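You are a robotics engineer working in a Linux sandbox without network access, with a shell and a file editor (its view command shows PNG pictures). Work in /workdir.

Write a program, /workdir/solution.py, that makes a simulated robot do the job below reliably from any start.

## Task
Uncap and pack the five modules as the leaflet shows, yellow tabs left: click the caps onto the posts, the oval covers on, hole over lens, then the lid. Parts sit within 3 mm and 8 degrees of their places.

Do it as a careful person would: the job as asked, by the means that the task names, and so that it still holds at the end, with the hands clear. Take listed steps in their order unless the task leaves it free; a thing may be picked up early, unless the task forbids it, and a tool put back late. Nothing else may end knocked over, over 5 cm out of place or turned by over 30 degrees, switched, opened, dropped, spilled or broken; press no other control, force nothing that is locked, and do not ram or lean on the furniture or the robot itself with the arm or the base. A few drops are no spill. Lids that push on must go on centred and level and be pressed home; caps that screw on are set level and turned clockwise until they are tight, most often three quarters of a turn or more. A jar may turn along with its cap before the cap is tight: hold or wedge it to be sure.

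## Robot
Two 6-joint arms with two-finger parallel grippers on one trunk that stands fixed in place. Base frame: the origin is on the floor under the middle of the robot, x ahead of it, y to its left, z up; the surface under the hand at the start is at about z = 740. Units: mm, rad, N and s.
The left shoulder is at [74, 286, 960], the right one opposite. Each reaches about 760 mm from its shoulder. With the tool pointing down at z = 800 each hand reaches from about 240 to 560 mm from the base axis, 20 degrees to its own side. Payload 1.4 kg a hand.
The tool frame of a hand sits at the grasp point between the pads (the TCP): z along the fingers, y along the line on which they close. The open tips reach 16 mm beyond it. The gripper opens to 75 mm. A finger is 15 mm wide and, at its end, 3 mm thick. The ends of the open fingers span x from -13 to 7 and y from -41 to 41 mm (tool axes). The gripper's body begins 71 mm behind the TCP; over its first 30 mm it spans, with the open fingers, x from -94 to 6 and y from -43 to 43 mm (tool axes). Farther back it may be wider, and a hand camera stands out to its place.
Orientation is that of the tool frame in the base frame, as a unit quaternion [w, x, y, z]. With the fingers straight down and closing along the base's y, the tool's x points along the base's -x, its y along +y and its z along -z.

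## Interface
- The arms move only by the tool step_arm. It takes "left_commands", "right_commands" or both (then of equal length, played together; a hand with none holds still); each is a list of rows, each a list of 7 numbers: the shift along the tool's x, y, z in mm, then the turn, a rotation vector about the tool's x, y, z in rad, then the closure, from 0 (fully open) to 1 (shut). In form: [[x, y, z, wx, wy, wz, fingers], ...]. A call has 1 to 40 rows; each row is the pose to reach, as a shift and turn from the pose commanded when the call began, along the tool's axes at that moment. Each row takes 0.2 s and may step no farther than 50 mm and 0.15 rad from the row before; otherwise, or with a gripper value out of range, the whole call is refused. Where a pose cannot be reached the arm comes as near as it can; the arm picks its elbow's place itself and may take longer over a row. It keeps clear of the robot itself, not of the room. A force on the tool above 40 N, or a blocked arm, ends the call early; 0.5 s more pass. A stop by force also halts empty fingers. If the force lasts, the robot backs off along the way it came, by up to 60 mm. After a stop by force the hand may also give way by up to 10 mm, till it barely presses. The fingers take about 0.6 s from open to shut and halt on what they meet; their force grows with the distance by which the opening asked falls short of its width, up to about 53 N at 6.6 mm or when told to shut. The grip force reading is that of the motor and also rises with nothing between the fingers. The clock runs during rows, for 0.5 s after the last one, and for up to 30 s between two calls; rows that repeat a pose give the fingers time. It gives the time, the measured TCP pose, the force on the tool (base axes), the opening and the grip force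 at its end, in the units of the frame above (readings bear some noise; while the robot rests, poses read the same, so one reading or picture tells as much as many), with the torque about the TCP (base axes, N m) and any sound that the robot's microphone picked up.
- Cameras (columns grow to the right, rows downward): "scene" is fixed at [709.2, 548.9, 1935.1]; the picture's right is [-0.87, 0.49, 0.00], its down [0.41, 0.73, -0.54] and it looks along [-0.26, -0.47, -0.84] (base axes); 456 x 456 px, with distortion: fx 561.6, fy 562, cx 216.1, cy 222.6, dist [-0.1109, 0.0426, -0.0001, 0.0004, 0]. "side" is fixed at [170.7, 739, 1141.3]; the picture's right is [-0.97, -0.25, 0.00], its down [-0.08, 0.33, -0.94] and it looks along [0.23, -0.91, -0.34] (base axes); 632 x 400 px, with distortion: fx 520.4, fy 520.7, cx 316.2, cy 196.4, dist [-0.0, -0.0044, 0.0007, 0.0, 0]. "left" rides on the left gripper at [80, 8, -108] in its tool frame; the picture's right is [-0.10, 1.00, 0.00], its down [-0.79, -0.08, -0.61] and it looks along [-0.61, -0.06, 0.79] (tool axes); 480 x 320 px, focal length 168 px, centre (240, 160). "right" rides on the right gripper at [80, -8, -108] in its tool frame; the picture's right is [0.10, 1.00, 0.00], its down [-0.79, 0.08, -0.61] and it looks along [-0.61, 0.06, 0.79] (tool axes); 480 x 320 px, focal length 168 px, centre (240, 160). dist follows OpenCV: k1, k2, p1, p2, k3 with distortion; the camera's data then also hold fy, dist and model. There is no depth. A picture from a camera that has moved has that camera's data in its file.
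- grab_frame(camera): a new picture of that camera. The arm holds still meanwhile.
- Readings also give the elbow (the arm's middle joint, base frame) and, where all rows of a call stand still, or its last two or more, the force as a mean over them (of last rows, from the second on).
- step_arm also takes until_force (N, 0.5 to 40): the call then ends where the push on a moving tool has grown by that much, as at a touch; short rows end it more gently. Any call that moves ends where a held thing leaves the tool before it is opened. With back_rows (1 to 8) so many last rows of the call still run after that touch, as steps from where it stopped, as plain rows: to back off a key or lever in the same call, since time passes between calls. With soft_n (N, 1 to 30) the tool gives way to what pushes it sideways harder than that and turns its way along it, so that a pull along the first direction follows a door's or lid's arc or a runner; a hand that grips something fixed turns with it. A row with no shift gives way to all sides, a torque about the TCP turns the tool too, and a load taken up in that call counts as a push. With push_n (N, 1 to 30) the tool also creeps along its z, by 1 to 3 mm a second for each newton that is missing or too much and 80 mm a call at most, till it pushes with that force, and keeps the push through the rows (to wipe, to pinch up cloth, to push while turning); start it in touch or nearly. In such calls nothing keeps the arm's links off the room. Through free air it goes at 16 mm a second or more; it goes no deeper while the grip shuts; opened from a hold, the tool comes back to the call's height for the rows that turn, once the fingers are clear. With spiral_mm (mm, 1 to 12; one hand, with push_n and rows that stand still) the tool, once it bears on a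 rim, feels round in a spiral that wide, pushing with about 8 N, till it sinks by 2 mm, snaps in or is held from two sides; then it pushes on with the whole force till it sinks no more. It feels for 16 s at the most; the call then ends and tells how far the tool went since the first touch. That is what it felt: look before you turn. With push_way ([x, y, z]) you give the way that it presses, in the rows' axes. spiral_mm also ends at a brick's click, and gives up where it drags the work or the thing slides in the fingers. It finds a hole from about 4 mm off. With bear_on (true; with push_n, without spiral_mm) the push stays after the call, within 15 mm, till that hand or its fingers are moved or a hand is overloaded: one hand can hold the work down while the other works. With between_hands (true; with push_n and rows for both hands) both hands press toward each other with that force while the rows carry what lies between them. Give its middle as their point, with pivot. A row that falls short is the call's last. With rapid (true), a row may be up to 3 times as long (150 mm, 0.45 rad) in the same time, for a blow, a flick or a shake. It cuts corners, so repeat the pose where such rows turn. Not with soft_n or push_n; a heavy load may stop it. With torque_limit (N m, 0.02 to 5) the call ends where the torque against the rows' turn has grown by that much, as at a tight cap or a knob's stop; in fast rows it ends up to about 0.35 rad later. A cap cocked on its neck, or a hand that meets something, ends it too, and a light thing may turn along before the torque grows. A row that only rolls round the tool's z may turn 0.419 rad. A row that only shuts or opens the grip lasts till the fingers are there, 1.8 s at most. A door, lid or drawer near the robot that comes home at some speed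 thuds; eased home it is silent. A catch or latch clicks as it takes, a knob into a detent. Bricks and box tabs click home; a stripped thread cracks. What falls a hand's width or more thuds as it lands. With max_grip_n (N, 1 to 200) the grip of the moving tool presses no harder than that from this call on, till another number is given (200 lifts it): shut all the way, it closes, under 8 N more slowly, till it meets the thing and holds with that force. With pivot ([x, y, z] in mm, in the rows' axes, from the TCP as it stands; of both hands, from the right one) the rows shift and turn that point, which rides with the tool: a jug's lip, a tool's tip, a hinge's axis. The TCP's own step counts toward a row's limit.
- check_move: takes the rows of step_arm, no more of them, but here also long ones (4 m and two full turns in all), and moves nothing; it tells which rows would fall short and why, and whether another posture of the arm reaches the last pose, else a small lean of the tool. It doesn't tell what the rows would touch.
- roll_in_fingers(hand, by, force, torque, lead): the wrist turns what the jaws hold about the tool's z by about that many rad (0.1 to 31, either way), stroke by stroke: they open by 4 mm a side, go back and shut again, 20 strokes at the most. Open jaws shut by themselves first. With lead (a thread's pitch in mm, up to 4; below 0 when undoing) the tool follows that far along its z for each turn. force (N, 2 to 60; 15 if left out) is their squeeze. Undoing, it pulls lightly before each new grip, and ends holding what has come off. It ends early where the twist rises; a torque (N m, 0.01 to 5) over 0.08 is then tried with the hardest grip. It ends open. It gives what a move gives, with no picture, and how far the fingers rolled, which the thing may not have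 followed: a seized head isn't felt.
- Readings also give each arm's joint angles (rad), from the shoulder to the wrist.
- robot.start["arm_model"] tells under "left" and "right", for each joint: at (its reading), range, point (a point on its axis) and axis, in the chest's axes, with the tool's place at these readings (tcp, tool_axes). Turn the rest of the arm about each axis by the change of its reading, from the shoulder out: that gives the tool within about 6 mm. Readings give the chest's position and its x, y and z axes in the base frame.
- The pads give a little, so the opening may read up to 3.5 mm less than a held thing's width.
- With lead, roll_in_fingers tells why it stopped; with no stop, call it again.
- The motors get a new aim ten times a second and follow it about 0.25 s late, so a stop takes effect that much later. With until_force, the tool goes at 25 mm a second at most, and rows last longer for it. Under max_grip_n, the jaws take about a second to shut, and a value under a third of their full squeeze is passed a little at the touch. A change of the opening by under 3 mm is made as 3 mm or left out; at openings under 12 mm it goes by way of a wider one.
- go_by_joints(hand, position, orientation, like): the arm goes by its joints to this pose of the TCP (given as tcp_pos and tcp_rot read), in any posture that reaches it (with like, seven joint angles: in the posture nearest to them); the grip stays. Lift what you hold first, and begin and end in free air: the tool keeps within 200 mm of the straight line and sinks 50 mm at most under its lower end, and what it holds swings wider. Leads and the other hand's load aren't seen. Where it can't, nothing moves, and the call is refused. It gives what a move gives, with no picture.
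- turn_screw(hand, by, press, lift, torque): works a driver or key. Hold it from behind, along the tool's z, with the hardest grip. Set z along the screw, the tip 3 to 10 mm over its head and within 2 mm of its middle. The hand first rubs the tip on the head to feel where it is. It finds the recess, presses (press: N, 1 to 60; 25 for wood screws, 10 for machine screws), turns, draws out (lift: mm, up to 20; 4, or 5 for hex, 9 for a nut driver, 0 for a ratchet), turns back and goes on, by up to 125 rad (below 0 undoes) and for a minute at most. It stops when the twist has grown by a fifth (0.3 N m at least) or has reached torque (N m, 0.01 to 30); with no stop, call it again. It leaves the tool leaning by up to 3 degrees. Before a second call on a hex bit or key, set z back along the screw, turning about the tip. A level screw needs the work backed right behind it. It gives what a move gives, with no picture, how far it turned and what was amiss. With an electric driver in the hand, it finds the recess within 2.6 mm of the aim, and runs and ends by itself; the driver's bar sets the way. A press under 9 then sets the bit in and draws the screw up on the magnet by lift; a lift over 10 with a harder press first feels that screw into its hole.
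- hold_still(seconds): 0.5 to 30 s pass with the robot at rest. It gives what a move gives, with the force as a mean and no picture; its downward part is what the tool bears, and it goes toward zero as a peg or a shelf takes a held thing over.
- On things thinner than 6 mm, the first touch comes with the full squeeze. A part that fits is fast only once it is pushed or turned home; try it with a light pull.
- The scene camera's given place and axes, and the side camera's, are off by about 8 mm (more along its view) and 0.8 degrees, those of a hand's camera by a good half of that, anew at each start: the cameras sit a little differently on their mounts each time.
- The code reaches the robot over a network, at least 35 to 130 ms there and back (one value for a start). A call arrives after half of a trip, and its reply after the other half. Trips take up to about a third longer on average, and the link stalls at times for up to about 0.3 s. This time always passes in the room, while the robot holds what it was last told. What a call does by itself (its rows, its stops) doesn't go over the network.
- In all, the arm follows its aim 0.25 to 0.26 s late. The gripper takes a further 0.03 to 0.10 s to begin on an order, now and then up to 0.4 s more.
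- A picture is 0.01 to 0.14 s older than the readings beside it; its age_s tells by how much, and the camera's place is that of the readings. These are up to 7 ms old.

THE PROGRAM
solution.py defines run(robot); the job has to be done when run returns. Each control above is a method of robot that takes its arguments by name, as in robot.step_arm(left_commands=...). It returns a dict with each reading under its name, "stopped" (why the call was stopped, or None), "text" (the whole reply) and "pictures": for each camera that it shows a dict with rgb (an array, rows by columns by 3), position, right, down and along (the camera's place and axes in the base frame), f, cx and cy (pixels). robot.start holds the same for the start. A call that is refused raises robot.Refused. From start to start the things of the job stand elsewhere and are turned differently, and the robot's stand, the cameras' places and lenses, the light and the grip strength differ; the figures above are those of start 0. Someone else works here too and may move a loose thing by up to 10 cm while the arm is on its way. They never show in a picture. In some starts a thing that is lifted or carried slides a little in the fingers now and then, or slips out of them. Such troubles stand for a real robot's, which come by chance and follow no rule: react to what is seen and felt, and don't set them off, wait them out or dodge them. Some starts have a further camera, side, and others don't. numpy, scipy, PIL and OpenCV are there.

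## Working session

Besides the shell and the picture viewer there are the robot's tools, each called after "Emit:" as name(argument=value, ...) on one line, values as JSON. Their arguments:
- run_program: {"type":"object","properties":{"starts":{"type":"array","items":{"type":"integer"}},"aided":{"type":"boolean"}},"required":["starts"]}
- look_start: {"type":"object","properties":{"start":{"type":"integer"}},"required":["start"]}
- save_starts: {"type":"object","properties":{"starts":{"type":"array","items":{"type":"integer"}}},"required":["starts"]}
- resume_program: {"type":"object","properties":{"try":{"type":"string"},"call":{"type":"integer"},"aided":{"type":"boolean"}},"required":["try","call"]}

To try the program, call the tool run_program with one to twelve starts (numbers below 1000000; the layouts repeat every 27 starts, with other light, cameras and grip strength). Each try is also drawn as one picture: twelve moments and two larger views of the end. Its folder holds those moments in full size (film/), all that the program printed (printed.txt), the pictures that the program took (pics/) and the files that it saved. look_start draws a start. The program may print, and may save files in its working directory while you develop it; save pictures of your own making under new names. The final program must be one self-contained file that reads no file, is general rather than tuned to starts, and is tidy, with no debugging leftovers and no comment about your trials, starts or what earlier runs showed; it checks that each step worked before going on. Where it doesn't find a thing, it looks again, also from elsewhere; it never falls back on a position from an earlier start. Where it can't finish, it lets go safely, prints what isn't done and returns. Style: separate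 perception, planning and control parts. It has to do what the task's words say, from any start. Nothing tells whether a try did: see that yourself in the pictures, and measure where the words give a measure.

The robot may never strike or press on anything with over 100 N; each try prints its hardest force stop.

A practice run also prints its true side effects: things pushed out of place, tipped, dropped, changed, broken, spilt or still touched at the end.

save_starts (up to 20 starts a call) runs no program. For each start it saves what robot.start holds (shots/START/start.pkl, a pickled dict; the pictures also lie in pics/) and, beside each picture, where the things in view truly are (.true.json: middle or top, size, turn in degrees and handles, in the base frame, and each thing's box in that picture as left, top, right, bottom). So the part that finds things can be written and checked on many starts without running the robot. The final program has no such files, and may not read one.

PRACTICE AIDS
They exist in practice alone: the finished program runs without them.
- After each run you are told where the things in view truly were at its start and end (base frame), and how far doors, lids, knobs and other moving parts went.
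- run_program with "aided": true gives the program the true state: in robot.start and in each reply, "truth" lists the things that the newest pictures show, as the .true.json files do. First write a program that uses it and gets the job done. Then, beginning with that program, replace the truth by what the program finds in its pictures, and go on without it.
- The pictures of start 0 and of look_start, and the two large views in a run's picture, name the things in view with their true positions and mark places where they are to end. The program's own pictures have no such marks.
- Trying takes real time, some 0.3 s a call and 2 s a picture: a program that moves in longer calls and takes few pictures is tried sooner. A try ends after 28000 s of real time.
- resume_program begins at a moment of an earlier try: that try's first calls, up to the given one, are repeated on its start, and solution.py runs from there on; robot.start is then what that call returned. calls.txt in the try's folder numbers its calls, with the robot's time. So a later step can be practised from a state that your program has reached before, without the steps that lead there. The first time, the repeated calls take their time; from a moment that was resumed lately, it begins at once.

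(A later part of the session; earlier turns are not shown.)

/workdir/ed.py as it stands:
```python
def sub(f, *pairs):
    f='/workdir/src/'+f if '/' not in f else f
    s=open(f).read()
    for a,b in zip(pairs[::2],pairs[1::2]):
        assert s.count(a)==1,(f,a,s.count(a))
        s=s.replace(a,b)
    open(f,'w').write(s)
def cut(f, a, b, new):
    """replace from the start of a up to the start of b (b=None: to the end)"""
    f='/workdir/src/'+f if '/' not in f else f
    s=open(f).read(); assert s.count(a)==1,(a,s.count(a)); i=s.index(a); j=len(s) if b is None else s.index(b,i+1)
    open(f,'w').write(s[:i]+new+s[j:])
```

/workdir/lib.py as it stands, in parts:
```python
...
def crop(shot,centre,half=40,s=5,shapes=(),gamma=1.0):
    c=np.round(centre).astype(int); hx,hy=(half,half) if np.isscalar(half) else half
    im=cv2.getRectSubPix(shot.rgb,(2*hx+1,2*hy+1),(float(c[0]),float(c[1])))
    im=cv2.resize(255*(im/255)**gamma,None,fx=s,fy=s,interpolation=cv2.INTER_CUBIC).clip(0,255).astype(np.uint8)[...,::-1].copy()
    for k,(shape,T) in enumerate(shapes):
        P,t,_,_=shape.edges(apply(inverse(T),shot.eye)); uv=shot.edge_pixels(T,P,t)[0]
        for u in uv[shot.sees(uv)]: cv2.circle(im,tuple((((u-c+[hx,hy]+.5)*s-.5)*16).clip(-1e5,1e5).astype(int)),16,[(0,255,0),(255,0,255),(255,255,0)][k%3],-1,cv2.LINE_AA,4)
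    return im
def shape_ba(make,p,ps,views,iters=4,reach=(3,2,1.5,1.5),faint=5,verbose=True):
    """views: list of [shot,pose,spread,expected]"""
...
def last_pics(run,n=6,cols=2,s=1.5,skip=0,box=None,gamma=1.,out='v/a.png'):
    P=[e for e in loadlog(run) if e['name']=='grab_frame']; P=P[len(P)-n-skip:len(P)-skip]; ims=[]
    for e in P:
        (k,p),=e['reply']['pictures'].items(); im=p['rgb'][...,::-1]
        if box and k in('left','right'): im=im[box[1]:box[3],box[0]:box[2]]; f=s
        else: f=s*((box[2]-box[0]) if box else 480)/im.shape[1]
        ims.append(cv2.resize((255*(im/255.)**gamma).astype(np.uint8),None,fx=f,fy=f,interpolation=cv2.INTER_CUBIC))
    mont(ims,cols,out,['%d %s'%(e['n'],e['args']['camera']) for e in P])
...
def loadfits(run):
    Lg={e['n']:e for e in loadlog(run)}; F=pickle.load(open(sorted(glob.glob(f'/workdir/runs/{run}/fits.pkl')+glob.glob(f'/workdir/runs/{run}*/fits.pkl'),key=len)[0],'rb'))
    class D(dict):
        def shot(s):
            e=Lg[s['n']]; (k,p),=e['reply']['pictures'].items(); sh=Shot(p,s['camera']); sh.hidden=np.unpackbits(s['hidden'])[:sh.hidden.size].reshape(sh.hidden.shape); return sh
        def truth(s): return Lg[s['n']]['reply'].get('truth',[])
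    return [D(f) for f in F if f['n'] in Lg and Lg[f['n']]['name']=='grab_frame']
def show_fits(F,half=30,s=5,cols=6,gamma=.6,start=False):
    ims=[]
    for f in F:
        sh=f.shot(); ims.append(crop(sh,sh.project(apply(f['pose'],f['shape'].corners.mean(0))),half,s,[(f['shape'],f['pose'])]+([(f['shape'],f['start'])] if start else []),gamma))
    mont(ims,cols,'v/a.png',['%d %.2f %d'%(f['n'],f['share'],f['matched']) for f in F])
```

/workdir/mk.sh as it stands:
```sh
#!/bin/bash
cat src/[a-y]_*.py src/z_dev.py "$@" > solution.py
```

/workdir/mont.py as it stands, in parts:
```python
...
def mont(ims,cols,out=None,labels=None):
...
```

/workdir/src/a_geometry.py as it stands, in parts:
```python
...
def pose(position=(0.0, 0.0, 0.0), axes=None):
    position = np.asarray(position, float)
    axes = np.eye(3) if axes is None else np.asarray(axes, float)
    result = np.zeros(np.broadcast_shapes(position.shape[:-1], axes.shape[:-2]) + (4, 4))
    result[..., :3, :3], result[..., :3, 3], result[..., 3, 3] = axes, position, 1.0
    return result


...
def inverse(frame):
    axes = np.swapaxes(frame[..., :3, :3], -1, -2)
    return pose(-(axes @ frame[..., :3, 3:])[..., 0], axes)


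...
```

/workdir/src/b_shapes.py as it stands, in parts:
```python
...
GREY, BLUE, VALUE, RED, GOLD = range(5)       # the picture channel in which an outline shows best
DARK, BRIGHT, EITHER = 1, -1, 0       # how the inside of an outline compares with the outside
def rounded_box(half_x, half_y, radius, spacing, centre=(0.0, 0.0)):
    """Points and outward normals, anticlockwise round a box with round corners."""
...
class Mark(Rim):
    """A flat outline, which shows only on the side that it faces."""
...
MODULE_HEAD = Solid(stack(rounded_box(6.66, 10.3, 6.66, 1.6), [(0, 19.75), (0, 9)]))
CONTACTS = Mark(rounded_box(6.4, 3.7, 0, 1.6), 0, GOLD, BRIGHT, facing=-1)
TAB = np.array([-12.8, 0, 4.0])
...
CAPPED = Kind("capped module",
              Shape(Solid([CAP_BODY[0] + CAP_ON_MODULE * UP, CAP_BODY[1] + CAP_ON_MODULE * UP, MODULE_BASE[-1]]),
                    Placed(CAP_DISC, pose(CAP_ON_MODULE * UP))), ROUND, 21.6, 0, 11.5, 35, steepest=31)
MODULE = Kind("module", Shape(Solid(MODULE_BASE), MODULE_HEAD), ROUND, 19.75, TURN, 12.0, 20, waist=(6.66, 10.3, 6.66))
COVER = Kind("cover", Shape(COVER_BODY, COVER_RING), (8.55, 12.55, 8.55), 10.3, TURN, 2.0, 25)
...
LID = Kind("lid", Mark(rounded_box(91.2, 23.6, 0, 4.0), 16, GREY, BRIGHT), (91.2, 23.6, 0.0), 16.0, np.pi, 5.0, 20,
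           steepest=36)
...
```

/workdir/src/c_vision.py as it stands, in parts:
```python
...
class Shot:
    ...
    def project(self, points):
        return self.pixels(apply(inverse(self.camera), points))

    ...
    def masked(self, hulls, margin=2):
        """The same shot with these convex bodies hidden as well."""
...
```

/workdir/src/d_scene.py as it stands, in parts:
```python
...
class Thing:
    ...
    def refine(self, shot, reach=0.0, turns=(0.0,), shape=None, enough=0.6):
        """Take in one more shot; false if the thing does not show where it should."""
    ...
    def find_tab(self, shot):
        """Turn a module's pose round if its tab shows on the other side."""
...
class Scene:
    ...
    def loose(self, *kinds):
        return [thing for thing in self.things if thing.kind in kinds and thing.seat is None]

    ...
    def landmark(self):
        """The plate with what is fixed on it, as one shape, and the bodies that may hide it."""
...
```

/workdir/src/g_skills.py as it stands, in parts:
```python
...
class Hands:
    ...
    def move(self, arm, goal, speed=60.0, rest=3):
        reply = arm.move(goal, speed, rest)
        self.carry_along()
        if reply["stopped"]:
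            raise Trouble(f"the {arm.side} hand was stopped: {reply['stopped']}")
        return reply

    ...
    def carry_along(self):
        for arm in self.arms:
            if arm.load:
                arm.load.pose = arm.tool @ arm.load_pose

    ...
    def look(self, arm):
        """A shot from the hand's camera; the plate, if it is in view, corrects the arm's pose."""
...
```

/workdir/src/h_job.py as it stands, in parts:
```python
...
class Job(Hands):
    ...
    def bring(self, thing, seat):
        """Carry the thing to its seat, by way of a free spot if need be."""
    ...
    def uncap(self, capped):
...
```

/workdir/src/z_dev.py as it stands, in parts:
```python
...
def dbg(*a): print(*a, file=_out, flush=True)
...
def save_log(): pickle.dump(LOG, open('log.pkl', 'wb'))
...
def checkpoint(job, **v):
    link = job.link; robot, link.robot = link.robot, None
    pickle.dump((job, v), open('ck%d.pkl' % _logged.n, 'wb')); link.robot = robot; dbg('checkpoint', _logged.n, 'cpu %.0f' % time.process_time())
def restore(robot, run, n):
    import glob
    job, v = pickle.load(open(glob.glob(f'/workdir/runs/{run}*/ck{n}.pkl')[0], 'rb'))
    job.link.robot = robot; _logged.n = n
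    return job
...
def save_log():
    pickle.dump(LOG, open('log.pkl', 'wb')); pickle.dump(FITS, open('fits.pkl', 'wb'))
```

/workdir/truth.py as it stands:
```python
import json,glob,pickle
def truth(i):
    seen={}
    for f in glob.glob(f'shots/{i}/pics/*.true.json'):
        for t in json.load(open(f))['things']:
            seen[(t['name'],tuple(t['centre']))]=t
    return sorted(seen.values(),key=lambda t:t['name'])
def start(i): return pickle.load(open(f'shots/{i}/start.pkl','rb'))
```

```bash
cd /workdir && cat src/g_skills.py src/h_job.py src/z_dev.py e13.py
```

```text
# ======================================================================================
# Control: looking, taking, handing over and pressing home
# ======================================================================================

class Hands:
    """What the two arms can do with the things of the scene."""

    CALIBRATION_VIEWS = [(0, 15, 290, 18), (35, 25, 240, 15), (-35, 25, 240, 15), (0, 35, 210, 12), (0, 5, 230, 30),
                         (50, 5, 220, 22), (-50, 10, 220, 22), (0, 20, 200, 16)]    # turn, lean, distance, off centre

    def __init__(self, robot):
        self.link, self.calibration = Link(robot), Calibration()
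        self.left, self.right = self.arms = [Arm(self.link, side, self.calibration) for side in ("left", "right")]
        self.scene = Scene(None)
        self.planner = Planner(self.scene, self.arms)

    # ---- getting about

    def travel(self, arm, goal, rest=3):
        reply = arm.follow(self.planner.route(arm, goal), rest)
        self.carry_along()
        if reply["stopped"] or np.linalg.norm((arm.tool - goal)[:3, 3]) > 15:
            raise Trouble(f"the {arm.side} hand did not get through: {reply['stopped']}")

    def move(self, arm, goal, speed=60.0, rest=3):
        reply = arm.move(goal, speed, rest)
        self.carry_along()
        if reply["stopped"]:
            raise Trouble(f"the {arm.side} hand was stopped: {reply['stopped']}")
        return reply

    def stand_by(self, arm):
        station = arm.station(-0.5, 300, 900)
        if np.linalg.norm((arm.tool - station)[:3, 3]) > 30:
            self.travel(arm, station, 0)

    def carry_along(self):
        for arm in self.arms:
            if arm.load:
                arm.load.pose = arm.tool @ arm.load_pose

    # ---- looking

    def look(self, arm):
        """A shot from the hand's camera; the plate, if it is in view, corrects the arm's pose."""
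        self.carry_along()
        shot = arm.look().masked(self.planner.other(arm).hulls())
        shape, hulls = self.scene.landmark()
        clear = shot.masked(hulls)
        if np.linalg.norm(shot.eye - apply(self.scene.plate, [-40, 0, 0])) < 300 and clear.share_seen(shape, self.scene.plate) > 0.4:
            fit = fit_shape(clear, shape, self.scene.plate, [4, 4, 4, 0.02, 0.02, 0.02], reaches=(6, 4, 2.5, 1.5))
            before = arm.tool
            if fit.share > 0.6 and fit.matched > 50:
                d = arm.learn_from_plate(shot, fit)
                self.carry_along()
                dbg('    plate', fit.matched, '%.2f d %.1f' % (fit.share, d), (arm.tool - before)[:3, 3])  # DEV
            else: dbg('    plate poor', fit.matched, '%.2f' % fit.share)  # DEV
        return shot

    def calibrate(self, arm):
        """Learn the arm's errors from views of the plate."""
        shots = []
        for turn, lean, distance, off in self.CALIBRATION_VIEWS:
            view = self.planner.view(arm, apply(self.scene.plate, [-35, 0, 8]), distance, turn * DEG, lean * DEG, off * DEG)
            if view is not None:
                self.travel(arm, view)
                shot = arm.look().masked(self.planner.other(arm).hulls())
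                fit = search_plate(shot, BARE_PLATE, self.scene.plate)
                d = arm.learn_from_plate(shot, fit) if fit.share > 0.6 else 99
                dbg('  cal', arm.side, fit.matched, '%.2f d %.1f' % (fit.share, d))  # DEV
                if d < Calibration.OUTLIER:
                    self.scene.plate = self.calibration.plate()
                    shots.append(shot)
        return shots

    def sight(self, arm, thing, reach=0.0, turns=(0.0,), shape=None):
        """Look at a thing and bring its pose up to date."""
        shot = self.look(arm).masked(self.scene.clutter(thing), 1)
        if not thing.refine(shot, reach, turns, shape):
            if thing.seat is not None: dbg('    NOT SEEN'); return shot  # DEV
            raise Trouble(f"the {thing.kind.name} is not where it was")
        if thing.kind is MODULE:
            thing.find_tab(shot)
        show(self, 'sight', thing)  # DEV
        return shot

    def check_load(self, arm, shot, turns=(0.0,)):
        """See that the load is still in the fingers, and how it sits there."""
        thing = arm.load
        if arm.width < Grasps.held(arm).widths[0] - 6:
            arm.load = None
            raise Trouble(f"the {thing.kind.name} slipped out of the fingers")
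        spin = np.kron(np.eye(2), arm.load_pose[:3, :3])
        thing.doubt(spin.T @ np.diag(np.square([0.8, 0.2, 0.8, 0.01, 0.03, 0.03])) @ spin)
        before = thing.pose
        if thing.refine(shot, 2 * (len(turns) > 1), turns):
            arm.load_pose = inverse(arm.tool) @ thing.pose
            dbg('    in hand', inverse(arm.tool)[:3, :3] @ (thing.pose - before)[:3, 3], pose_step(inverse(before) @ thing.pose)[3:] / DEG)  # DEV
        else: dbg('    in hand: no fit')  # DEV
        show(self, 'held', thing)  # DEV

    # ---- taking and letting go

    def close_on(self, arm, thing, squeeze):
        width = thing.kind.width(inverse(thing.pose) @ arm.tool)
        arm.set_width(0, max_grip_n=squeeze)
        dbg('    closed', arm.width, 'expected %.1f' % width)  # DEV
        if not width - 5 < arm.width < width + 2.5:
            raise Trouble(f"the fingers did not close on the {thing.kind.name}")
        arm.load, arm.load_pose = thing, inverse(arm.tool) @ thing.pose
        arm.load_pose[1, 3] = 0.0

    def let_go(self, arm, gap=4.0):
        self.carry_along()
        arm.set_width(arm.width + 1 + 2 * gap)
        arm.load = None

    def take(self, thing, plan_for):
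        """Pick a thing up as the plan has it, which is made anew if the thing lies otherwise."""
        for attempt in range(3):
            plan, before = plan_for(thing), thing.pose
            if plan.arm is None:
                raise Trouble(f"no hand can take the {thing.kind.name}")
            arm = plan.arm
            dbg('  plan', arm.side, 'cost %.1f' % plan.cost, 'final', plan.final, 'lean %.0f' % (180 - tilt_of(plan.grasp.grips) / DEG), 'open %.1f' % plan.grasp.openings, None if plan.goal is None else plan.goal[:3, 3])  # DEV
            self.stand_by(self.planner.other(arm))
            arm.closure = 1 - plan.grasp.openings / Arm.OPEN
            self.travel(arm, self.planner.side_view(arm, thing.level @ plan.grasp.grips))
            thing.doubt(LOOSE)
            self.sight(arm, thing, 12, span(24 * DEG, 8 * DEG) if thing.kind.period else [0])
            change = pose_step(inverse(before) @ thing.pose)
            if np.linalg.norm(change[:2]) < 5 and abs(change[5]) < 10 * DEG:
                break
        for height in (26, 14):
            self.move(arm, raised(thing.level @ plan.grasp.grips, height + (thing.kind.height - thing.kind.low - 10) * (height < 20)))
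            self.sight(arm, thing, 3)
        goal = thing.level @ plan.grasp.grips
        self.move(arm, goal, 30)
        left = arm.settle(goal, 0.7, 3)
        dbg('    settled %.1f' % left)  # DEV
        self.close_on(arm, thing, thing.kind.squeeze)
        self.move(arm, raised(arm.tool, 22), 50)
        self.check_load(arm, self.look(arm))
        return plan

    # ---- setting down

    def push(self, arm, force, point, shares=(0.3, 0.55, 0.8, 1.0)):
        """Push harder and harder until something clicks; gives the sound, if any."""
        base, lead, last, heard = arm.aim_q, arm.force_lead(force, point), 0.0, None
        for share in shares:
            reply = arm.send(arm.spaced([base + s * lead for s in ((last + share) / 2, share, share, share)]))
            last, heard = share, reply.get("heard")
            dbg('    push %.0f' % (share * np.linalg.norm(force)), heard, arm.force, arm.tool[:3, 3], arm.width)  # DEV
            if heard or reply["stopped"]:
                break
        return heard

    def relax(self, arm):
        arm.send(arm.spaced([arm.q] * 2))
        self.carry_along()

    def lower_onto(self, arm, goal_of, entry, watch=None):
        """Bring the load over its goal, line it up there, and lower it until it is borne."""
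        def above(height):
            return raised(goal_of() @ inverse(arm.load_pose), height)

        self.travel(arm, above(entry + 24))
        for height in (entry + 8, entry + 2):
            shot = self.look(arm)
            self.check_load(arm, shot)
            if watch:
                watch(shot.masked([arm.load.hull], 1))
            self.move(arm, above(height), 30)
        left = arm.settle(above(entry + 2), 0.4)
        dbg('    lined up %.1f' % left); show(self, 'lined', arm.load, arm)  # DEV
        reply = self.move(arm, above(-1), 12)
        dbg('    lowered', pose_step(inverse(goal_of()) @ arm.load.pose)[:3], arm.force, reply.get('heard'))  # DEV
        return reply.get("heard")

    def set_down(self, arm, goal):
        thing = arm.load
        self.travel(arm, raised(goal @ inverse(arm.load_pose), 14))
        self.check_load(arm, self.look(arm))
        self.move(arm, raised(goal @ inverse(arm.load_pose), -2), 20)
        self.relax(arm)
        self.let_go(arm)
        thing.pose = flat_pose(*thing.place[:2], goal[2, 3], yaw_of(thing.pose))
        thing.doubt(LOOSE)
        self.move(arm, raised(arm.tool, 35))
        self.sight(arm, thing, 5)

    # ---- from hand to hand

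    def join(self, holder, kind, shape, squeeze):
        """Let the other hand take hold of the holder's load from the far side, where it shows this shape."""
        thing, taker = holder.load, self.planner.other(holder)
        place, grasp = self.planner.meeting(holder, Grasps.facing(kind, inverse(holder.load_pose)))
        side = -np.sign(grasp.grips[2, 2])
        dbg('  meeting', place[:3, 3], place[:3, 2])  # DEV
        self.travel(holder, place @ inverse(holder.load_pose))
        self.check_load(holder, self.look(holder))
        seen = Thing(kind, thing.pose)
        seen.doubt([4, 4, 3, 0.01, 0.01, 0.2])

        def waiting(behind):
            return seen.pose @ pose(behind * side * UP) @ grasp.grips

        def see(reach, turns=(0.0,)):
            before = seen.pose
            if not seen.refine(self.look(taker), reach, turns, shape):
                raise Trouble(f"the {taker.side} hand does not see the {thing.kind.name} in the other")
            grasp.grips = flat_pose(0, 0, 0, -yaw_of(inverse(before) @ seen.pose)) @ grasp.grips
            dbg('    taker sees', pose_step(inverse(thing.pose) @ seen.pose) / [1, 1, 1, DEG, DEG, DEG], np.sqrt(np.diag(seen.covariance))[:3])  # DEV

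        taker.closure = 1 - grasp.openings / Arm.OPEN
        self.travel(taker, waiting(45))
        see(12, np.arange(0, np.pi, 10 * DEG) if shape is CONTACTS else span(20 * DEG, 10 * DEG))
        face = 0.0 if side < 0 else kind.height
        overlap = (side * (face - apply(grasp.grips, [TIP_CORNER, TIP_CORNER * [-1, 1, 1]])[:, 2])).max()
        self.move(taker, waiting(overlap + 10))
        see(3)
        in_holder = inverse(holder.tool) @ seen.pose
        taker.closure = 1 - 12 / Arm.OPEN
        taker.send([taker.aim_q] * 2)
        self.move(taker, waiting(overlap - 7), 20)
        gap = side * (inverse(holder.tool @ in_holder) @ taker.tool - grasp.grips)[2, 3] - overlap
        dbg('    touch: gap %.1f' % gap, 'holder moved', (holder.tool @ in_holder - seen.pose)[:3, 3], taker.force, holder.force)  # DEV
        in_holder = in_holder @ pose(side * gap * UP)
        seen.pose = holder.tool @ in_holder
        self.move(taker, waiting(overlap + 8), 40, 0)
        taker.set_width(grasp.openings)
        seen.pose = holder.tool @ in_holder
        seen.doubt([2, 2, 0.3, 0.005, 0.005, 0.03])
        see(3)
        self.move(taker, waiting(0), 25)
        taker.settle(waiting(0), 1.0, 3)
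        self.close_on(taker, seen, squeeze)
        return seen

    def draw_back(self, arm, way, distance=45.0):
        self.move(arm, shifted(arm.tool, distance * way), 50, 0)


# ======================================================================================
# The job
# ======================================================================================

class Job(Hands):
    SURVEY = {"left": [(300, 180), (300, 400), (470, 400), (470, 180)],
              "right": [(250, -50), (230, -250), (230, -420), (400, -450), (400, -250), (580, -400), (580, -150)]}
    ENTRY = {CAP: 7.0, BLISTER: 6.0, MODULE: 11.0, COVER: 9.5, LID: 16.0}       # how far each goes into or over its seat

    def prepare(self):
        pictures = self.link.reading["pictures"]
        for arm in self.arms:
            arm.mount = find_mount(pictures[arm.side], arm.read_pose)[0]
        self.scene.plate = guess_plate([Shot(picture) for picture in pictures.values()])
        self.calibration.set_plate(self.scene.plate)
        shots = []
        for arm in (self.right, self.left):
            self.stand_by(self.planner.other(arm))
            shots += self.calibrate(arm)
        self.calibration.fix_plate()
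        self.scene.find_leaflet(shots[::3])

    def survey(self):
        shots = []
        for arm in self.arms:
            self.stand_by(self.planner.other(arm))
            arm.closure = 0.0
            for target in self.SURVEY[arm.side]:
                view = self.planner.view(arm, np.array([*target, TABLE_Z]), 270)
                if view is not None:
                    self.travel(arm, view)
                    shots.append(self.look(arm))
        self.scene.find_trays(shots)
        self.scene.find_long(shots, BLISTER)
        self.scene.find_long(shots, LID)
        self.scene.find_small(shots, (CAPPED, COVER))
        for thing in self.scene.things: show(self, 'survey', thing)  # DEV

    def seat_pose(self, kind, seat):
        scene = self.scene
        if kind is BLISTER:
            return scene.plate @ NEST
        if kind is CAP:
            return raised(scene.plate @ POSTS[seat], CAP_ON_POST)
        if kind is COVER:
            return raised(scene.seated(MODULE, seat).level, COVER_ON_MODULE)
        blister = scene.seated(BLISTER).level
        return raised(blister, LID_ON_BLISTER) if kind is LID else blister @ POCKETS[seat]

    def bring(self, thing, seat):
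        """Carry the thing to its seat, by way of a free spot if need be."""
        def plan_for(thing):
            return self.planner.carry(thing, self.seat_pose(thing.kind, seat))

        plan = self.take(thing, plan_for)
        if plan.final:
            self.seat(plan.arm, seat, plan.goal)
        else:
            self.set_down(plan.arm, plan.goal)

    def seat(self, arm, seat, goal):
        thing, kind = arm.load, arm.load.kind
        spin = flat_pose(0, 0, 0, yaw_of(inverse(self.seat_pose(kind, seat)) @ goal))
        spin = flat_pose(0, 0, 0, round(yaw_of(spin) / kind.period) * kind.period) if kind.period else spin
        module = self.scene.seated(MODULE, seat) if kind is COVER else None

        def watch(shot):
            ok = module.refine(shot.masked(self.scene.clutter(module), 1), 2)
            show(self, 'module %s' % ok, module)  # DEV

        if module:
            module.doubt([1.0, 1.0, 0.3, 0.003, 0.003, 0.05])
        heard = self.lower_onto(arm, lambda: self.seat_pose(kind, seat) @ spin, self.ENTRY[kind], watch if module else None)
        if not heard:
            heard = self.push(arm, -UP * {BLISTER: 5, MODULE: 8}.get(kind, 26), thing.place)
        self.relax(arm)
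        dbg('    seated', pose_step(inverse(self.seat_pose(kind, seat) @ spin) @ thing.pose) / [1, 1, 1, DEG, DEG, DEG])  # DEV
        self.let_go(arm)
        thing.pose, thing.seat = self.seat_pose(kind, seat) @ spin, seat
        if kind is BLISTER:
            thing.pose = self.seat_pose(kind, seat)
        self.move(arm, raised(arm.tool, 35))
        thing.doubt(SEATED)
        self.sight(arm, thing, 2)

    def free_seats(self, kind):
        return [seat for seat in range(5) if not self.scene.seated(kind, seat)]

    def best_seat(self, thing):
        """The free seat that is easiest to fill with this thing; the far ones first, if they are easy."""
        takings = self.planner.takings(thing)
        seats = self.free_seats(thing.kind)
        costs = [min(self.planner.direct(thing, self.seat_pose(thing.kind, seat), takings).cost, 9) for seat in seats]
        return seats[int(np.argmin(costs))]

    def uncap(self, capped):
        scene = self.scene
        holder = self.take(capped, self.planner.lift).arm
        taker = self.planner.other(holder)
        module = self.join(holder, MODULE, CONTACTS, 40)
        postures = [(arm.q, arm.slack) for arm in (holder, taker)]
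        axis = module.pose[:3, 2]
        heard = self.push(holder, 20 * axis, capped.place)
        self.draw_back(holder, axis)
        cap = Thing(CAP, capped.pose)
        holder.load, holder.load_pose = cap, holder.load_pose @ pose(CAP_ON_MODULE * UP)
        scene.things = [thing for thing in scene.things if thing is not capped] + [cap, module]
        self.move(taker, shifted(taker.tool, [-20, 170 * taker.chain.mirror, 0]), 150, 0)
        module.find_tab(self.look(taker))
        self.check_load(holder, self.look(holder))
        seat = self.best_seat(cap)
        plan = self.planner.carry(cap, self.seat_pose(CAP, seat))
        dbg('  cap to', seat, plan.cost, plan.final)  # DEV
        self.seat(holder, seat, plan.goal) if plan.final else self.set_down(holder, plan.goal)

        give, take = (arm.tool_at(*posture) for arm, posture in zip((taker, holder), postures[::-1]))
        holder.closure = 1 - 40 / Arm.OPEN
        self.travel(holder, shifted(take, 60 * axis))
        self.move(taker, give, 120)
        taker.settle(give, 0.7, 3)
        self.move(holder, shifted(take, 20 * axis), 50)
        module.find_tab(self.look(holder))
        self.move(holder, take, 25)
        holder.settle(take, 0.7, 3)
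        self.carry_along()
        self.close_on(holder, module, MODULE.squeeze)
        self.let_go(taker, 8)
        self.draw_back(taker, -axis)
        self.stand_by(taker)
        module.find_tab(self.look(holder))
        self.check_load(holder, self.look(holder), span(40 * DEG, 10 * DEG))
        waiting = self.free_seats(MODULE)[len(scene.loose(MODULE)) - 1]
        plan = self.planner.relay(module, self.seat_pose(MODULE, waiting), self.planner.takings(module))
        dbg('  park at', plan.goal[:3, 3], plan.cost, 'tab', module.tab)  # DEV
        self.set_down(holder, plan.goal)


import pickle, time
np.set_printoptions(precision=2, suppress=True, linewidth=170)
LOG = []
_out = open('dev.txt', 'w')
def dbg(*a): print(*a, file=_out, flush=True)
_call = Link.call
def _logged(self, name, **k):
    r = _call(self, name, **k); _logged.n += 1
    LOG.append(dict(n=_logged.n, name=name, args=k, reply=r, arms={a.side: dict(tool=a.tool, mount=a.mount, q=a.q.copy(), aim=a.aim_q.copy(), width=a.width) for a in self.arms}, plate=self.arms[0].calibration.plate() if self.arms else None))
    extra = [l for l in r['text'].split('\n') if not l.startswith(('left_', 'right_', 'chest', 'time_s', 'taken', 'left joints', 'right joints', 'truth'))]
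    if extra or r['stopped']: dbg('   #', _logged.n, name, r['stopped'], extra)
    return r
_logged.n = 0
Link.call = _logged
def save_log(): pickle.dump(LOG, open('log.pkl', 'wb'))
_TRUE = {'blister': 'blister', 'cap': 'round transport', 'capped module': 'sample', 'module': 'sample', 'cover': 'oval', 'overturned cover': 'oval'}
def show(hands, label, thing, arm=None):
    T = [t for t in LOG[-1]['reply'].get('truth', []) if t['name'].startswith(_TRUE.get(thing.kind.name, '?'))]
    if arm: hands.carry_along()
    text = ''
    if T:
        mid = apply(thing.pose, [0, 0, {'blister': 6, 'cap': 5.4, 'cover': 5.15, 'overturned cover': 5.15}.get(thing.kind.name, 10)])
        t = min(T, key=lambda t: np.linalg.norm(mid - t['centre']))
        text = 'err %s yaw %.1f' % ((mid - t['centre']).round(1), wrap(yaw_of(thing.pose) - t.get('yaw', 0) * DEG, thing.kind.period or 1e-9) / DEG)
    dbg('   ', _logged.n, label, thing.kind.name, thing.place.round(1), 'yaw %.0f' % (yaw_of(thing.pose) / DEG), text, 'tab %.2f' % thing.tab if thing.kind is MODULE else '')
def _kind(name): return next(v for v in globals().values() if isinstance(v, Kind) and v.name == name)
Kind.__reduce__ = lambda self: (_kind, (self.name,))
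def checkpoint(job, **v):
    link = job.link; robot, link.robot = link.robot, None
    pickle.dump((job, v), open('ck%d.pkl' % _logged.n, 'wb')); link.robot = robot; dbg('checkpoint', _logged.n, 'cpu %.0f' % time.process_time())
def restore(robot, run, n):
    import glob
    job, v = pickle.load(open(glob.glob(f'/workdir/runs/{run}*/ck{n}.pkl')[0], 'rb'))
    job.link.robot = robot; _logged.n = n
    return job
import sys as _sys, types as _types
_m = _types.ModuleType('sol'); _sys.modules['sol'] = _m
for _k, _v in list(globals().items()):
    if isinstance(_v, type) and _v.__module__ == __name__: _v.__module__ = 'sol'; setattr(_m, _k, _v)
_kind.__module__ = 'sol'; _m._kind = _kind
FITS = []
_fit = fit_shape
def fit_shape(shot, shape, start, spread, expected=None, *a, **k):
    f = _fit(shot, shape, start, spread, expected, *a, **k)
    if _sys._getframe(1).f_code.co_name not in ('identify', 'find_mount'):
        FITS.append(dict(n=_logged.n, camera=shot.camera, hidden=np.packbits(shot.hidden), shape=shape, start=start, spread=spread, expected=expected, pose=f.pose, share=f.share, matched=f.matched, by=_sys._getframe(1).f_code.co_name))
    return f
def save_log():
    pickle.dump(LOG, open('log.pkl', 'wb')); pickle.dump(FITS, open('fits.pkl', 'wb'))
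import traceback
def run(robot):
    job = Job(robot); sc = job.scene
    try:
        job.prepare(); job.survey(); checkpoint(job)
        while sc.loose(BLISTER): job.bring(sc.loose(BLISTER)[0], 0)
        checkpoint(job)
        job.uncap(sc.loose(CAPPED)[0]); checkpoint(job)
        while sc.loose(MODULE): job.bring(sc.loose(MODULE)[0], 2)
        checkpoint(job)
        c = sc.loose(COVER)[2]
        while c.seat is None: job.bring(c, 2)
        checkpoint(job)
        while sc.loose(LID): job.bring(sc.loose(LID)[0], 0)
        checkpoint(job)
    except Exception:
        dbg(traceback.format_exc())
    finally:
        save_log()
```

```bash
cd /workdir && tail -30 runs/024*/dev.txt && cat > t.py <<'E'
from lib import *
F=loadfits('024'); print([(f['n'],f['by'],round(f['share'],2),f['matched']) for f in F[-4:]])
f=F[-1]; sh=f.shot()
a=crop(sh,sh.project(f['pose'][:3,3]),(90,60),4,[(f['shape'],f['pose']),(f['shape'],f['start'])],.7)
h=cv2.resize(np.dstack([sh.hidden*100]*3)+ (sh.rgb[...,::-1]*.6).astype(np.uint8),None,fx=1.5,fy=1.5)
mont([a,h],2,'v/a.png')
E
python t.py
```

```text
    seated [-0.73  0.5  -1.95 -0.01  0.05 -0.18]
    plate 254 0.77 d 7.1 [0.81 0.36 0.15]
    92 sight blister [344.5 -20.  750.2] yaw 89 err [-0.5  1.   0.2] yaw -0.6 
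checkpoint 92 cpu 57
  plan left cost 0.0 final False lean 0 open 36.8 None
    95 sight capped module [261.2 236.3 748.7] yaw -0 err [0.2 0.3 0.7] yaw 0.0 
    97 sight capped module [260.6 236.6 749.7] yaw -0 err [-0.5  0.6  1.7] yaw 0.0 
    99 sight capped module [260.5 237.  750. ] yaw -0 err [-0.6  1.   2. ] yaw 0.0 
    settled 0.4
    closed 24.0 expected 24.8
    in hand [-0.09  0.12 -0.19] [-0.22 -1.    0.  ]
    103 held capped module [261.8 236.8 774.1] yaw -0 err [-1.4  1.8  2.1] yaw -0.0 
  meeting [380.   0. 870.] [-0.17  0.96  0.22]
    plate 257 0.82 d 7.0 [2.81 0.06 0.04]
    in hand [-0.06  0.02 -0.07] [ 0.02 -0.38 -0.  ]
    106 held capped module [381.2   1.5 865.9] yaw -18 err [-0.6  3.   0.2] yaw 0.0 
    plate 190 0.70 d 6.9 [ 0.12 -0.49  1.48]
Traceback (most recent call last):
  File "solution.py", line 2010, in run
    job.uncap(sc.loose(CAPPED)[0]); checkpoint(job)
    ~~~~~~~~~^^^^^^^^^^^^^^^^^^^^^
  File "solution.py", line 1916, in uncap
    module = self.join(holder, MODULE, CONTACTS, 40)
  File "solution.py", line 1790, in join
    see(12, np.arange(0, np.pi, 10 * DEG) if shape is CONTACTS else span(20 * DEG, 10 * DEG))
    ~~~^^^^^^^^^^^^^^^^^^^^^^^^^^^^^^^^^^^^^^^^^^^^^^^^^^^^^^^^^^^^^^^^^^^^^^^^^^^^^^^^^^^^^^
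  File "solution.py", line 1784, in see
    raise Trouble(f"the {taker.side} hand does not see the {thing.kind.name} in the other")
sol.Trouble: the right hand does not see the capped module in the other

[(106, 'look', 0.82, 257), (106, 'refine', 0.93, 43), (109, 'look', 0.7, 190), (109, 'refine', 0.0, 0)]
```

View /workdir/v/a.png

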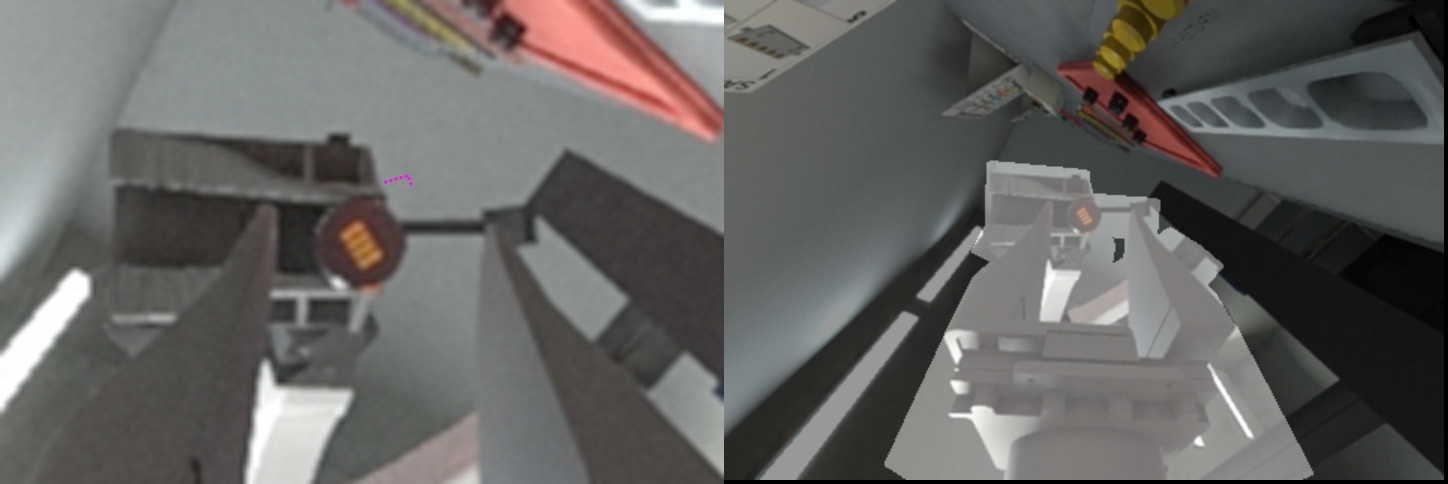

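```bash
cd /workdir && python - <<'E'
from ed import *
sub('g_skills.py','''    def look(self, arm):
        """A shot from the hand's camera; the plate, if it is in view, corrects the arm's pose."""
        self.carry_along()
        shot = arm.look().masked(self.planner.other(arm).hulls())
        shape, hulls = self.scene.landmark()
        clear = shot.masked(hulls)
''','''    def look(self, arm, at_other=False):
        """A shot from the hand's camera; the plate, if it is in view, corrects the arm's pose."""
        self.carry_along()
        shot, other = arm.look(), self.planner.other(arm).hulls()
        shape, hulls = self.scene.landmark()
        clear = shot.masked(hulls + other)
''','''            else: dbg('    plate poor', fit.matched, '%.2f' % fit.share)  # DEV
        return shot
''','''            else: dbg('    plate poor', fit.matched, '%.2f' % fit.share)  # DEV
        return shot if at_other else shot.masked(other)
''','seen.refine(self.look(taker), reach','seen.refine(self.look(taker, True), reach')
sub('h_job.py','''        module.find_tab(self.look(holder))
        self.move(holder, take, 25)''','''        module.find_tab(self.look(holder, True))
        self.move(holder, take, 25)''')
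E
cat > e14.py <<'E'
import traceback
def run(robot):
    job = restore(robot,'024',92); sc = job.scene
    try:
        job.uncap(sc.loose(CAPPED)[0]); checkpoint(job)
        while sc.loose(MODULE): job.bring(sc.loose(MODULE)[0], 2)
        checkpoint(job)
        c = sc.loose(COVER)[2]
        while c.seat is None: job.bring(c, 2)
        checkpoint(job)
        while sc.loose(LID): job.bring(sc.loose(LID)[0], 0)
        checkpoint(job)
    except Exception:
        dbg(traceback.format_exc())
    finally:
        save_log()
E
./mk.sh e14.py
```

```text
(no output)
```

Emit:
resume_program(try="024_start24", call=92, aided=true)

```text
start 24: the program ran to its end; ended at 247 s after 24 calls; force stops 0; side effects: strip cap is still touched; picture: runs/025_start24/film.png
truly, at the start (base frame, mm): blister strip middle [310.0, -299.0, 746.0], turned -86.0 degrees; sample module middle [412.0, 304.0, 758.0], turned -71.0 degrees; sample module middle [379.0, 205.0, 758.0], turned -166.0 degrees; sample module middle [338.0, 271.0, 758.0], turned 4.0 degrees; sample module middle [295.0, 338.0, 758.0], turned -126.0 degrees; sample module middle [261.0, 236.0, 758.0], turned 54.0 degrees; round transport cap middle [412.0, 304.0, 765.0], turned -71.0 degrees; oval face cover middle [406.0, -262.0, 753.0], turned 169.0 degrees; round transport cap middle [379.0, 205.0, 765.0], turned -166.0 degrees; oval face cover middle [461.0, -327.0, 753.0], turned 99.0 degrees; round transport cap middle [338.0, 271.0, 765.0], turned 4.0 degrees; oval face cover middle [616.0, -304.0, 745.0], turned 54.0 degrees; round transport cap middle [295.0, 338.0, 765.0], turned -126.0 degrees; oval face cover middle [477.0, -455.0, 745.0], turned 40.0 degrees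; round transport cap middle [261.0, 236.0, 765.0], turned 54.0 degrees; oval face cover middle [475.0, -400.0, 753.0], turned 17.0 degrees
truly, at the end (base frame, mm): blister strip middle [345.0, -21.0, 756.0], turned -90.0 degrees; sample module middle [412.0, 304.0, 758.0], turned -71.0 degrees; sample module middle [379.0, 205.0, 758.0], turned -166.0 degrees; sample module middle [338.0, 271.0, 758.0], turned 4.0 degrees; sample module middle [295.0, 338.0, 758.0], turned -126.0 degrees; sample module middle [382.0, 7.0, 871.0], turned 15.0 degrees; round transport cap middle [412.0, 304.0, 765.0], turned -71.0 degrees; oval face cover middle [406.0, -262.0, 753.0], turned 169.0 degrees; round transport cap middle [379.0, 205.0, 765.0], turned -166.0 degrees; oval face cover middle [461.0, -327.0, 753.0], turned 99.0 degrees; round transport cap middle [338.0, 271.0, 765.0], turned 4.0 degrees; oval face cover middle [616.0, -304.0, 745.0], turned 54.0 degrees; round transport cap middle [295.0, 338.0, 765.0], turned -126.0 degrees; oval face cover middle [477.0, -455.0, 745.0], turned 40.0 degrees; round transport cap middle [381.0, 14.0, 872.0], turned 15.0 degrees; oval face cover middle [475.0, -400.0, 753.0], turned 17.0 degrees
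```

```bash
cd /workdir && cat runs/025*/dev.txt && cat > t.py <<'E'
from lib import *
import sys
last_pics(sys.argv[1],int(sys.argv[2]),3,2,box=(120,70,360,250),gamma=.7)
E
cp t.py lp.py; python lp.py 025 3
```

```text
  plan left cost 0.0 final False lean 0 open 36.8 None
    95 sight capped module [261.4 236.2 748.1] yaw -0 err [0.4 0.2 0.1] yaw 0.0 
    97 sight capped module [260.9 236.9 749.4] yaw -0 err [-0.2  1.   1.4] yaw 0.0 
    99 sight capped module [260.9 237.4 749.7] yaw -0 err [-0.1  1.4  1.7] yaw 0.0 
    settled 0.5
    closed 24.0 expected 24.8
    in hand [ 0.25  0.11 -0.12] [-0.31 -1.73  0.  ]
    103 held capped module [260.9 237.8 773.8] yaw -0 err [-1.5  0.9  1.8] yaw -0.0 
  meeting [380.   0. 870.] [-0.17  0.96  0.22]
    plate 246 0.81 d 6.8 [ 2.68 -0.04  0.09]
    in hand [ 0.02  0.03 -0.2 ] [-0.22 -0.41 -0.  ]
    106 held capped module [382.4   1.  868.3] yaw -19 err [-0.4  3.5  0.6] yaw 0.0 
    plate 199 0.71 d 6.9 [-0.1  -0.5   1.62]
    taker sees [-0.1  -0.81  2.09  0.07 -0.   50.29] [0.4  0.29 2.89]
    plate 180 0.78 d 3.0 [ 0.34 -0.18 -0.36]
    taker sees [-0.15 -1.15  4.19  0.09  0.01 50.21] [0.36 0.22 2.8 ]
    touch: gap 3.5 holder moved [ 0.11 -0.06  0.23] [-0.2 -5.7 -1.7] [-1.5  4.5  1.1]
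    plate 173 0.79 d 3.0 [-0.23  0.27 -0.02]
Traceback (most recent call last):
  File "solution.py", line 2007, in run
    job.uncap(sc.loose(CAPPED)[0]); checkpoint(job)
    ~~~~~~~~~^^^^^^^^^^^^^^^^^^^^^
  File "solution.py", line 1916, in uncap
    module = self.join(holder, MODULE, CONTACTS, 40)
  File "solution.py", line 1807, in join
    see(3)
    ~~~^^^
  File "solution.py", line 1784, in see
    raise Trouble(f"the {taker.side} hand does not see the {thing.kind.name} in the other")
sol.Trouble: the right hand does not see the capped module in the other
```

View /workdir/v/a.png

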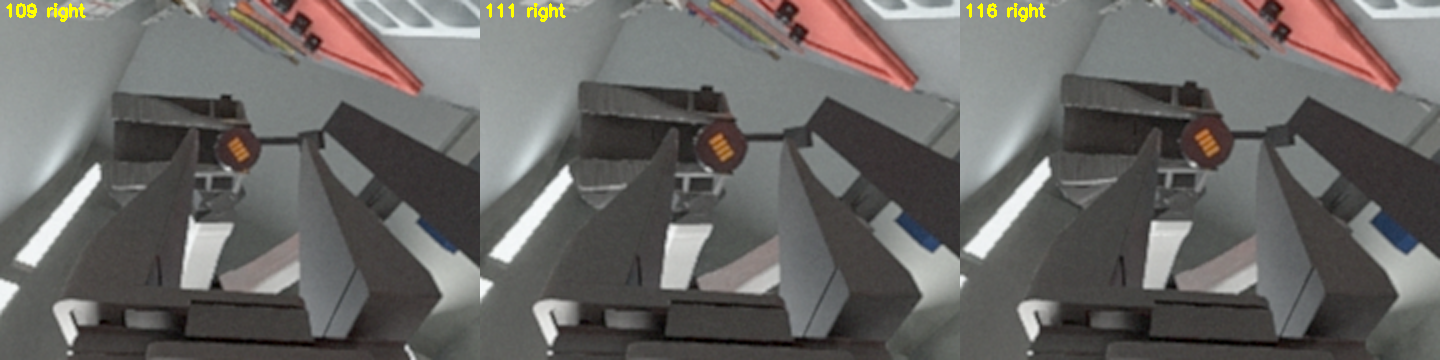

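```bash
cd /workdir && cat > t.py <<'E'
from lib import *
F=[f for f in loadfits('025') if f['by']=='refine'][-3:]; print([(f['n'],f['by'],round(f['share'],2),f['matched']) for f in F])
show_fits(F,16,14,3,.7,True)
E
python t.py
```

```text
[(109, 'refine', 0.96, 25), (111, 'refine', 0.81, 21), (116, 'refine', 0.54, 14)]
```

View /workdir/v/a.png

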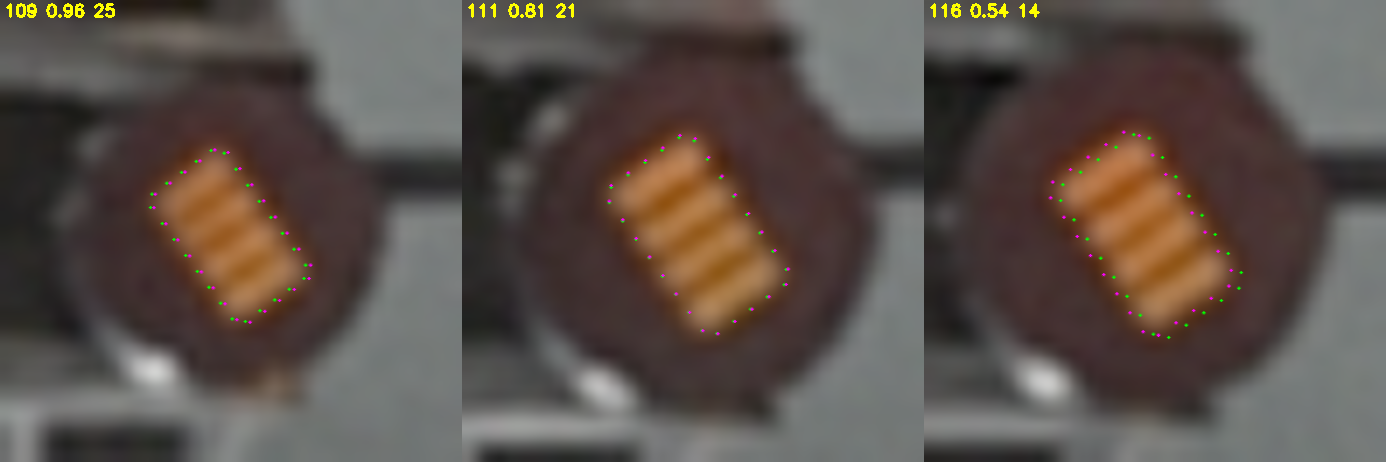

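```bash
cd /workdir && cat > t.py <<'E'
from lib import *
F=[f for f in loadfits('025') if f['by']=='refine'][-3:]
T3=F[-1]['pose']
for ch in (GOLD,GREY,VALUE):
  V=[]
  for f in F:
    T=f['pose'].copy(); d=(inverse(T)@T3)[2,3]; sh=f.shot(); ray=T[:3,3]-sh.eye; T[:3,3]+=ray*d/(ray@T[:3,2])
    V.append([sh,T,np.array([2,2,.05,.003,.003,.1]),T.copy()])
  for v in V: print(ch,shape_ba(lambda p:Mark(rounded_box(p[0],p[1],0,1.6)[0:2],0,ch,BRIGHT,facing=-1) if 0 else Mark((rounded_box(6.4,3.7,0,1.6)[0]*p/[6.4,3.7],rounded_box(6.4,3.7,0,1.6)[1]),0,ch,BRIGHT,facing=-1),[6.,3.3],[1,1],[v],verbose=False))
E
python t.py
```

```text
4 [5.69 3.02]
4 [5.61 3.09]
4 [5.62 3.04]
0 [5.75 3.14]
0 [5.64 3.16]
0 [5.67 3.11]
2 [5.74 3.11]
2 [5.64 3.14]
2 [5.67 3.09]
```

```bash
cd /workdir && python - <<'E'
from ed import *
sub('b_shapes.py','rounded_box(6.4, 3.7, 0, 1.6)','rounded_box(5.65, 3.08, 0, 1.4)')
E
./mk.sh e14.py
```

```text
(no output)
```

Emit:
resume_program(try="024_start24", call=92, aided=true)

```text
start 24: the program ran to its end; ended at 326 s after 71 calls; force stops 0; side effects: strip module is still touched; picture: runs/026_start24/film.png
truly, at the start (base frame, mm): blister strip middle [310.0, -299.0, 746.0], turned -86.0 degrees; sample module middle [412.0, 304.0, 758.0], turned -71.0 degrees; sample module middle [379.0, 205.0, 758.0], turned -166.0 degrees; sample module middle [338.0, 271.0, 758.0], turned 4.0 degrees; sample module middle [295.0, 338.0, 758.0], turned -126.0 degrees; sample module middle [261.0, 236.0, 758.0], turned 54.0 degrees; round transport cap middle [412.0, 304.0, 765.0], turned -71.0 degrees; oval face cover middle [406.0, -262.0, 753.0], turned 169.0 degrees; round transport cap middle [379.0, 205.0,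 765.0], turned -166.0 degrees; oval face cover middle [461.0, -327.0, 753.0], turned 99.0 degrees; round transport cap middle [338.0, 271.0, 765.0], turned 4.0 degrees; oval face cover middle [616.0, -304.0, 745.0], turned 54.0 degrees; round transport cap middle [295.0, 338.0, 765.0], turned -126.0 degrees; oval face cover middle [477.0, -455.0, 745.0], turned 40.0 degrees; round transport cap middle [261.0, 236.0, 765.0], turned 54.0 degrees; oval face cover middle [475.0, -400.0, 753.0], turned 17.0 degrees
truly, at the end (base frame, mm): blister strip middle [345.0, -21.0, 756.0], turned -90.0 degrees; sample module middle [379.0, 205.0, 758.0], turned -166.0 degrees; sample module middle [338.0, 271.0, 758.0], turned 4.0 degrees; sample module middle [295.0, 338.0, 758.0], turned -126.0 degrees; sample module middle [253.0, -88.0, 759.0], turned 7.0 degrees; round transport cap middle [412.0, 304.0, 765.0], turned -71.0 degrees; oval face cover middle [406.0, -262.0, 753.0], turned 169.0 degrees; round transport cap middle [379.0, 205.0, 765.0], turned -166.0 degrees; oval face cover middle [461.0, -327.0, 753.0], turned 99.0 degrees; round transport cap middle [338.0, 271.0, 765.0], turned 4.0 degrees; oval face cover middle [616.0, -304.0, 745.0], turned 54.0 degrees; round transport cap middle [295.0, 338.0, 765.0], turned -126.0 degrees; oval face cover middle [477.0, -455.0, 745.0], turned 40.0 degrees; round transport cap middle [420.0, 25.0, 767.0], turned -43.0 degrees; oval face cover middle [475.0, -400.0, 753.0], turned 17.0 degrees; blister lid middle [205.0, -382.0, 750.0], turned 67.0 degrees
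```

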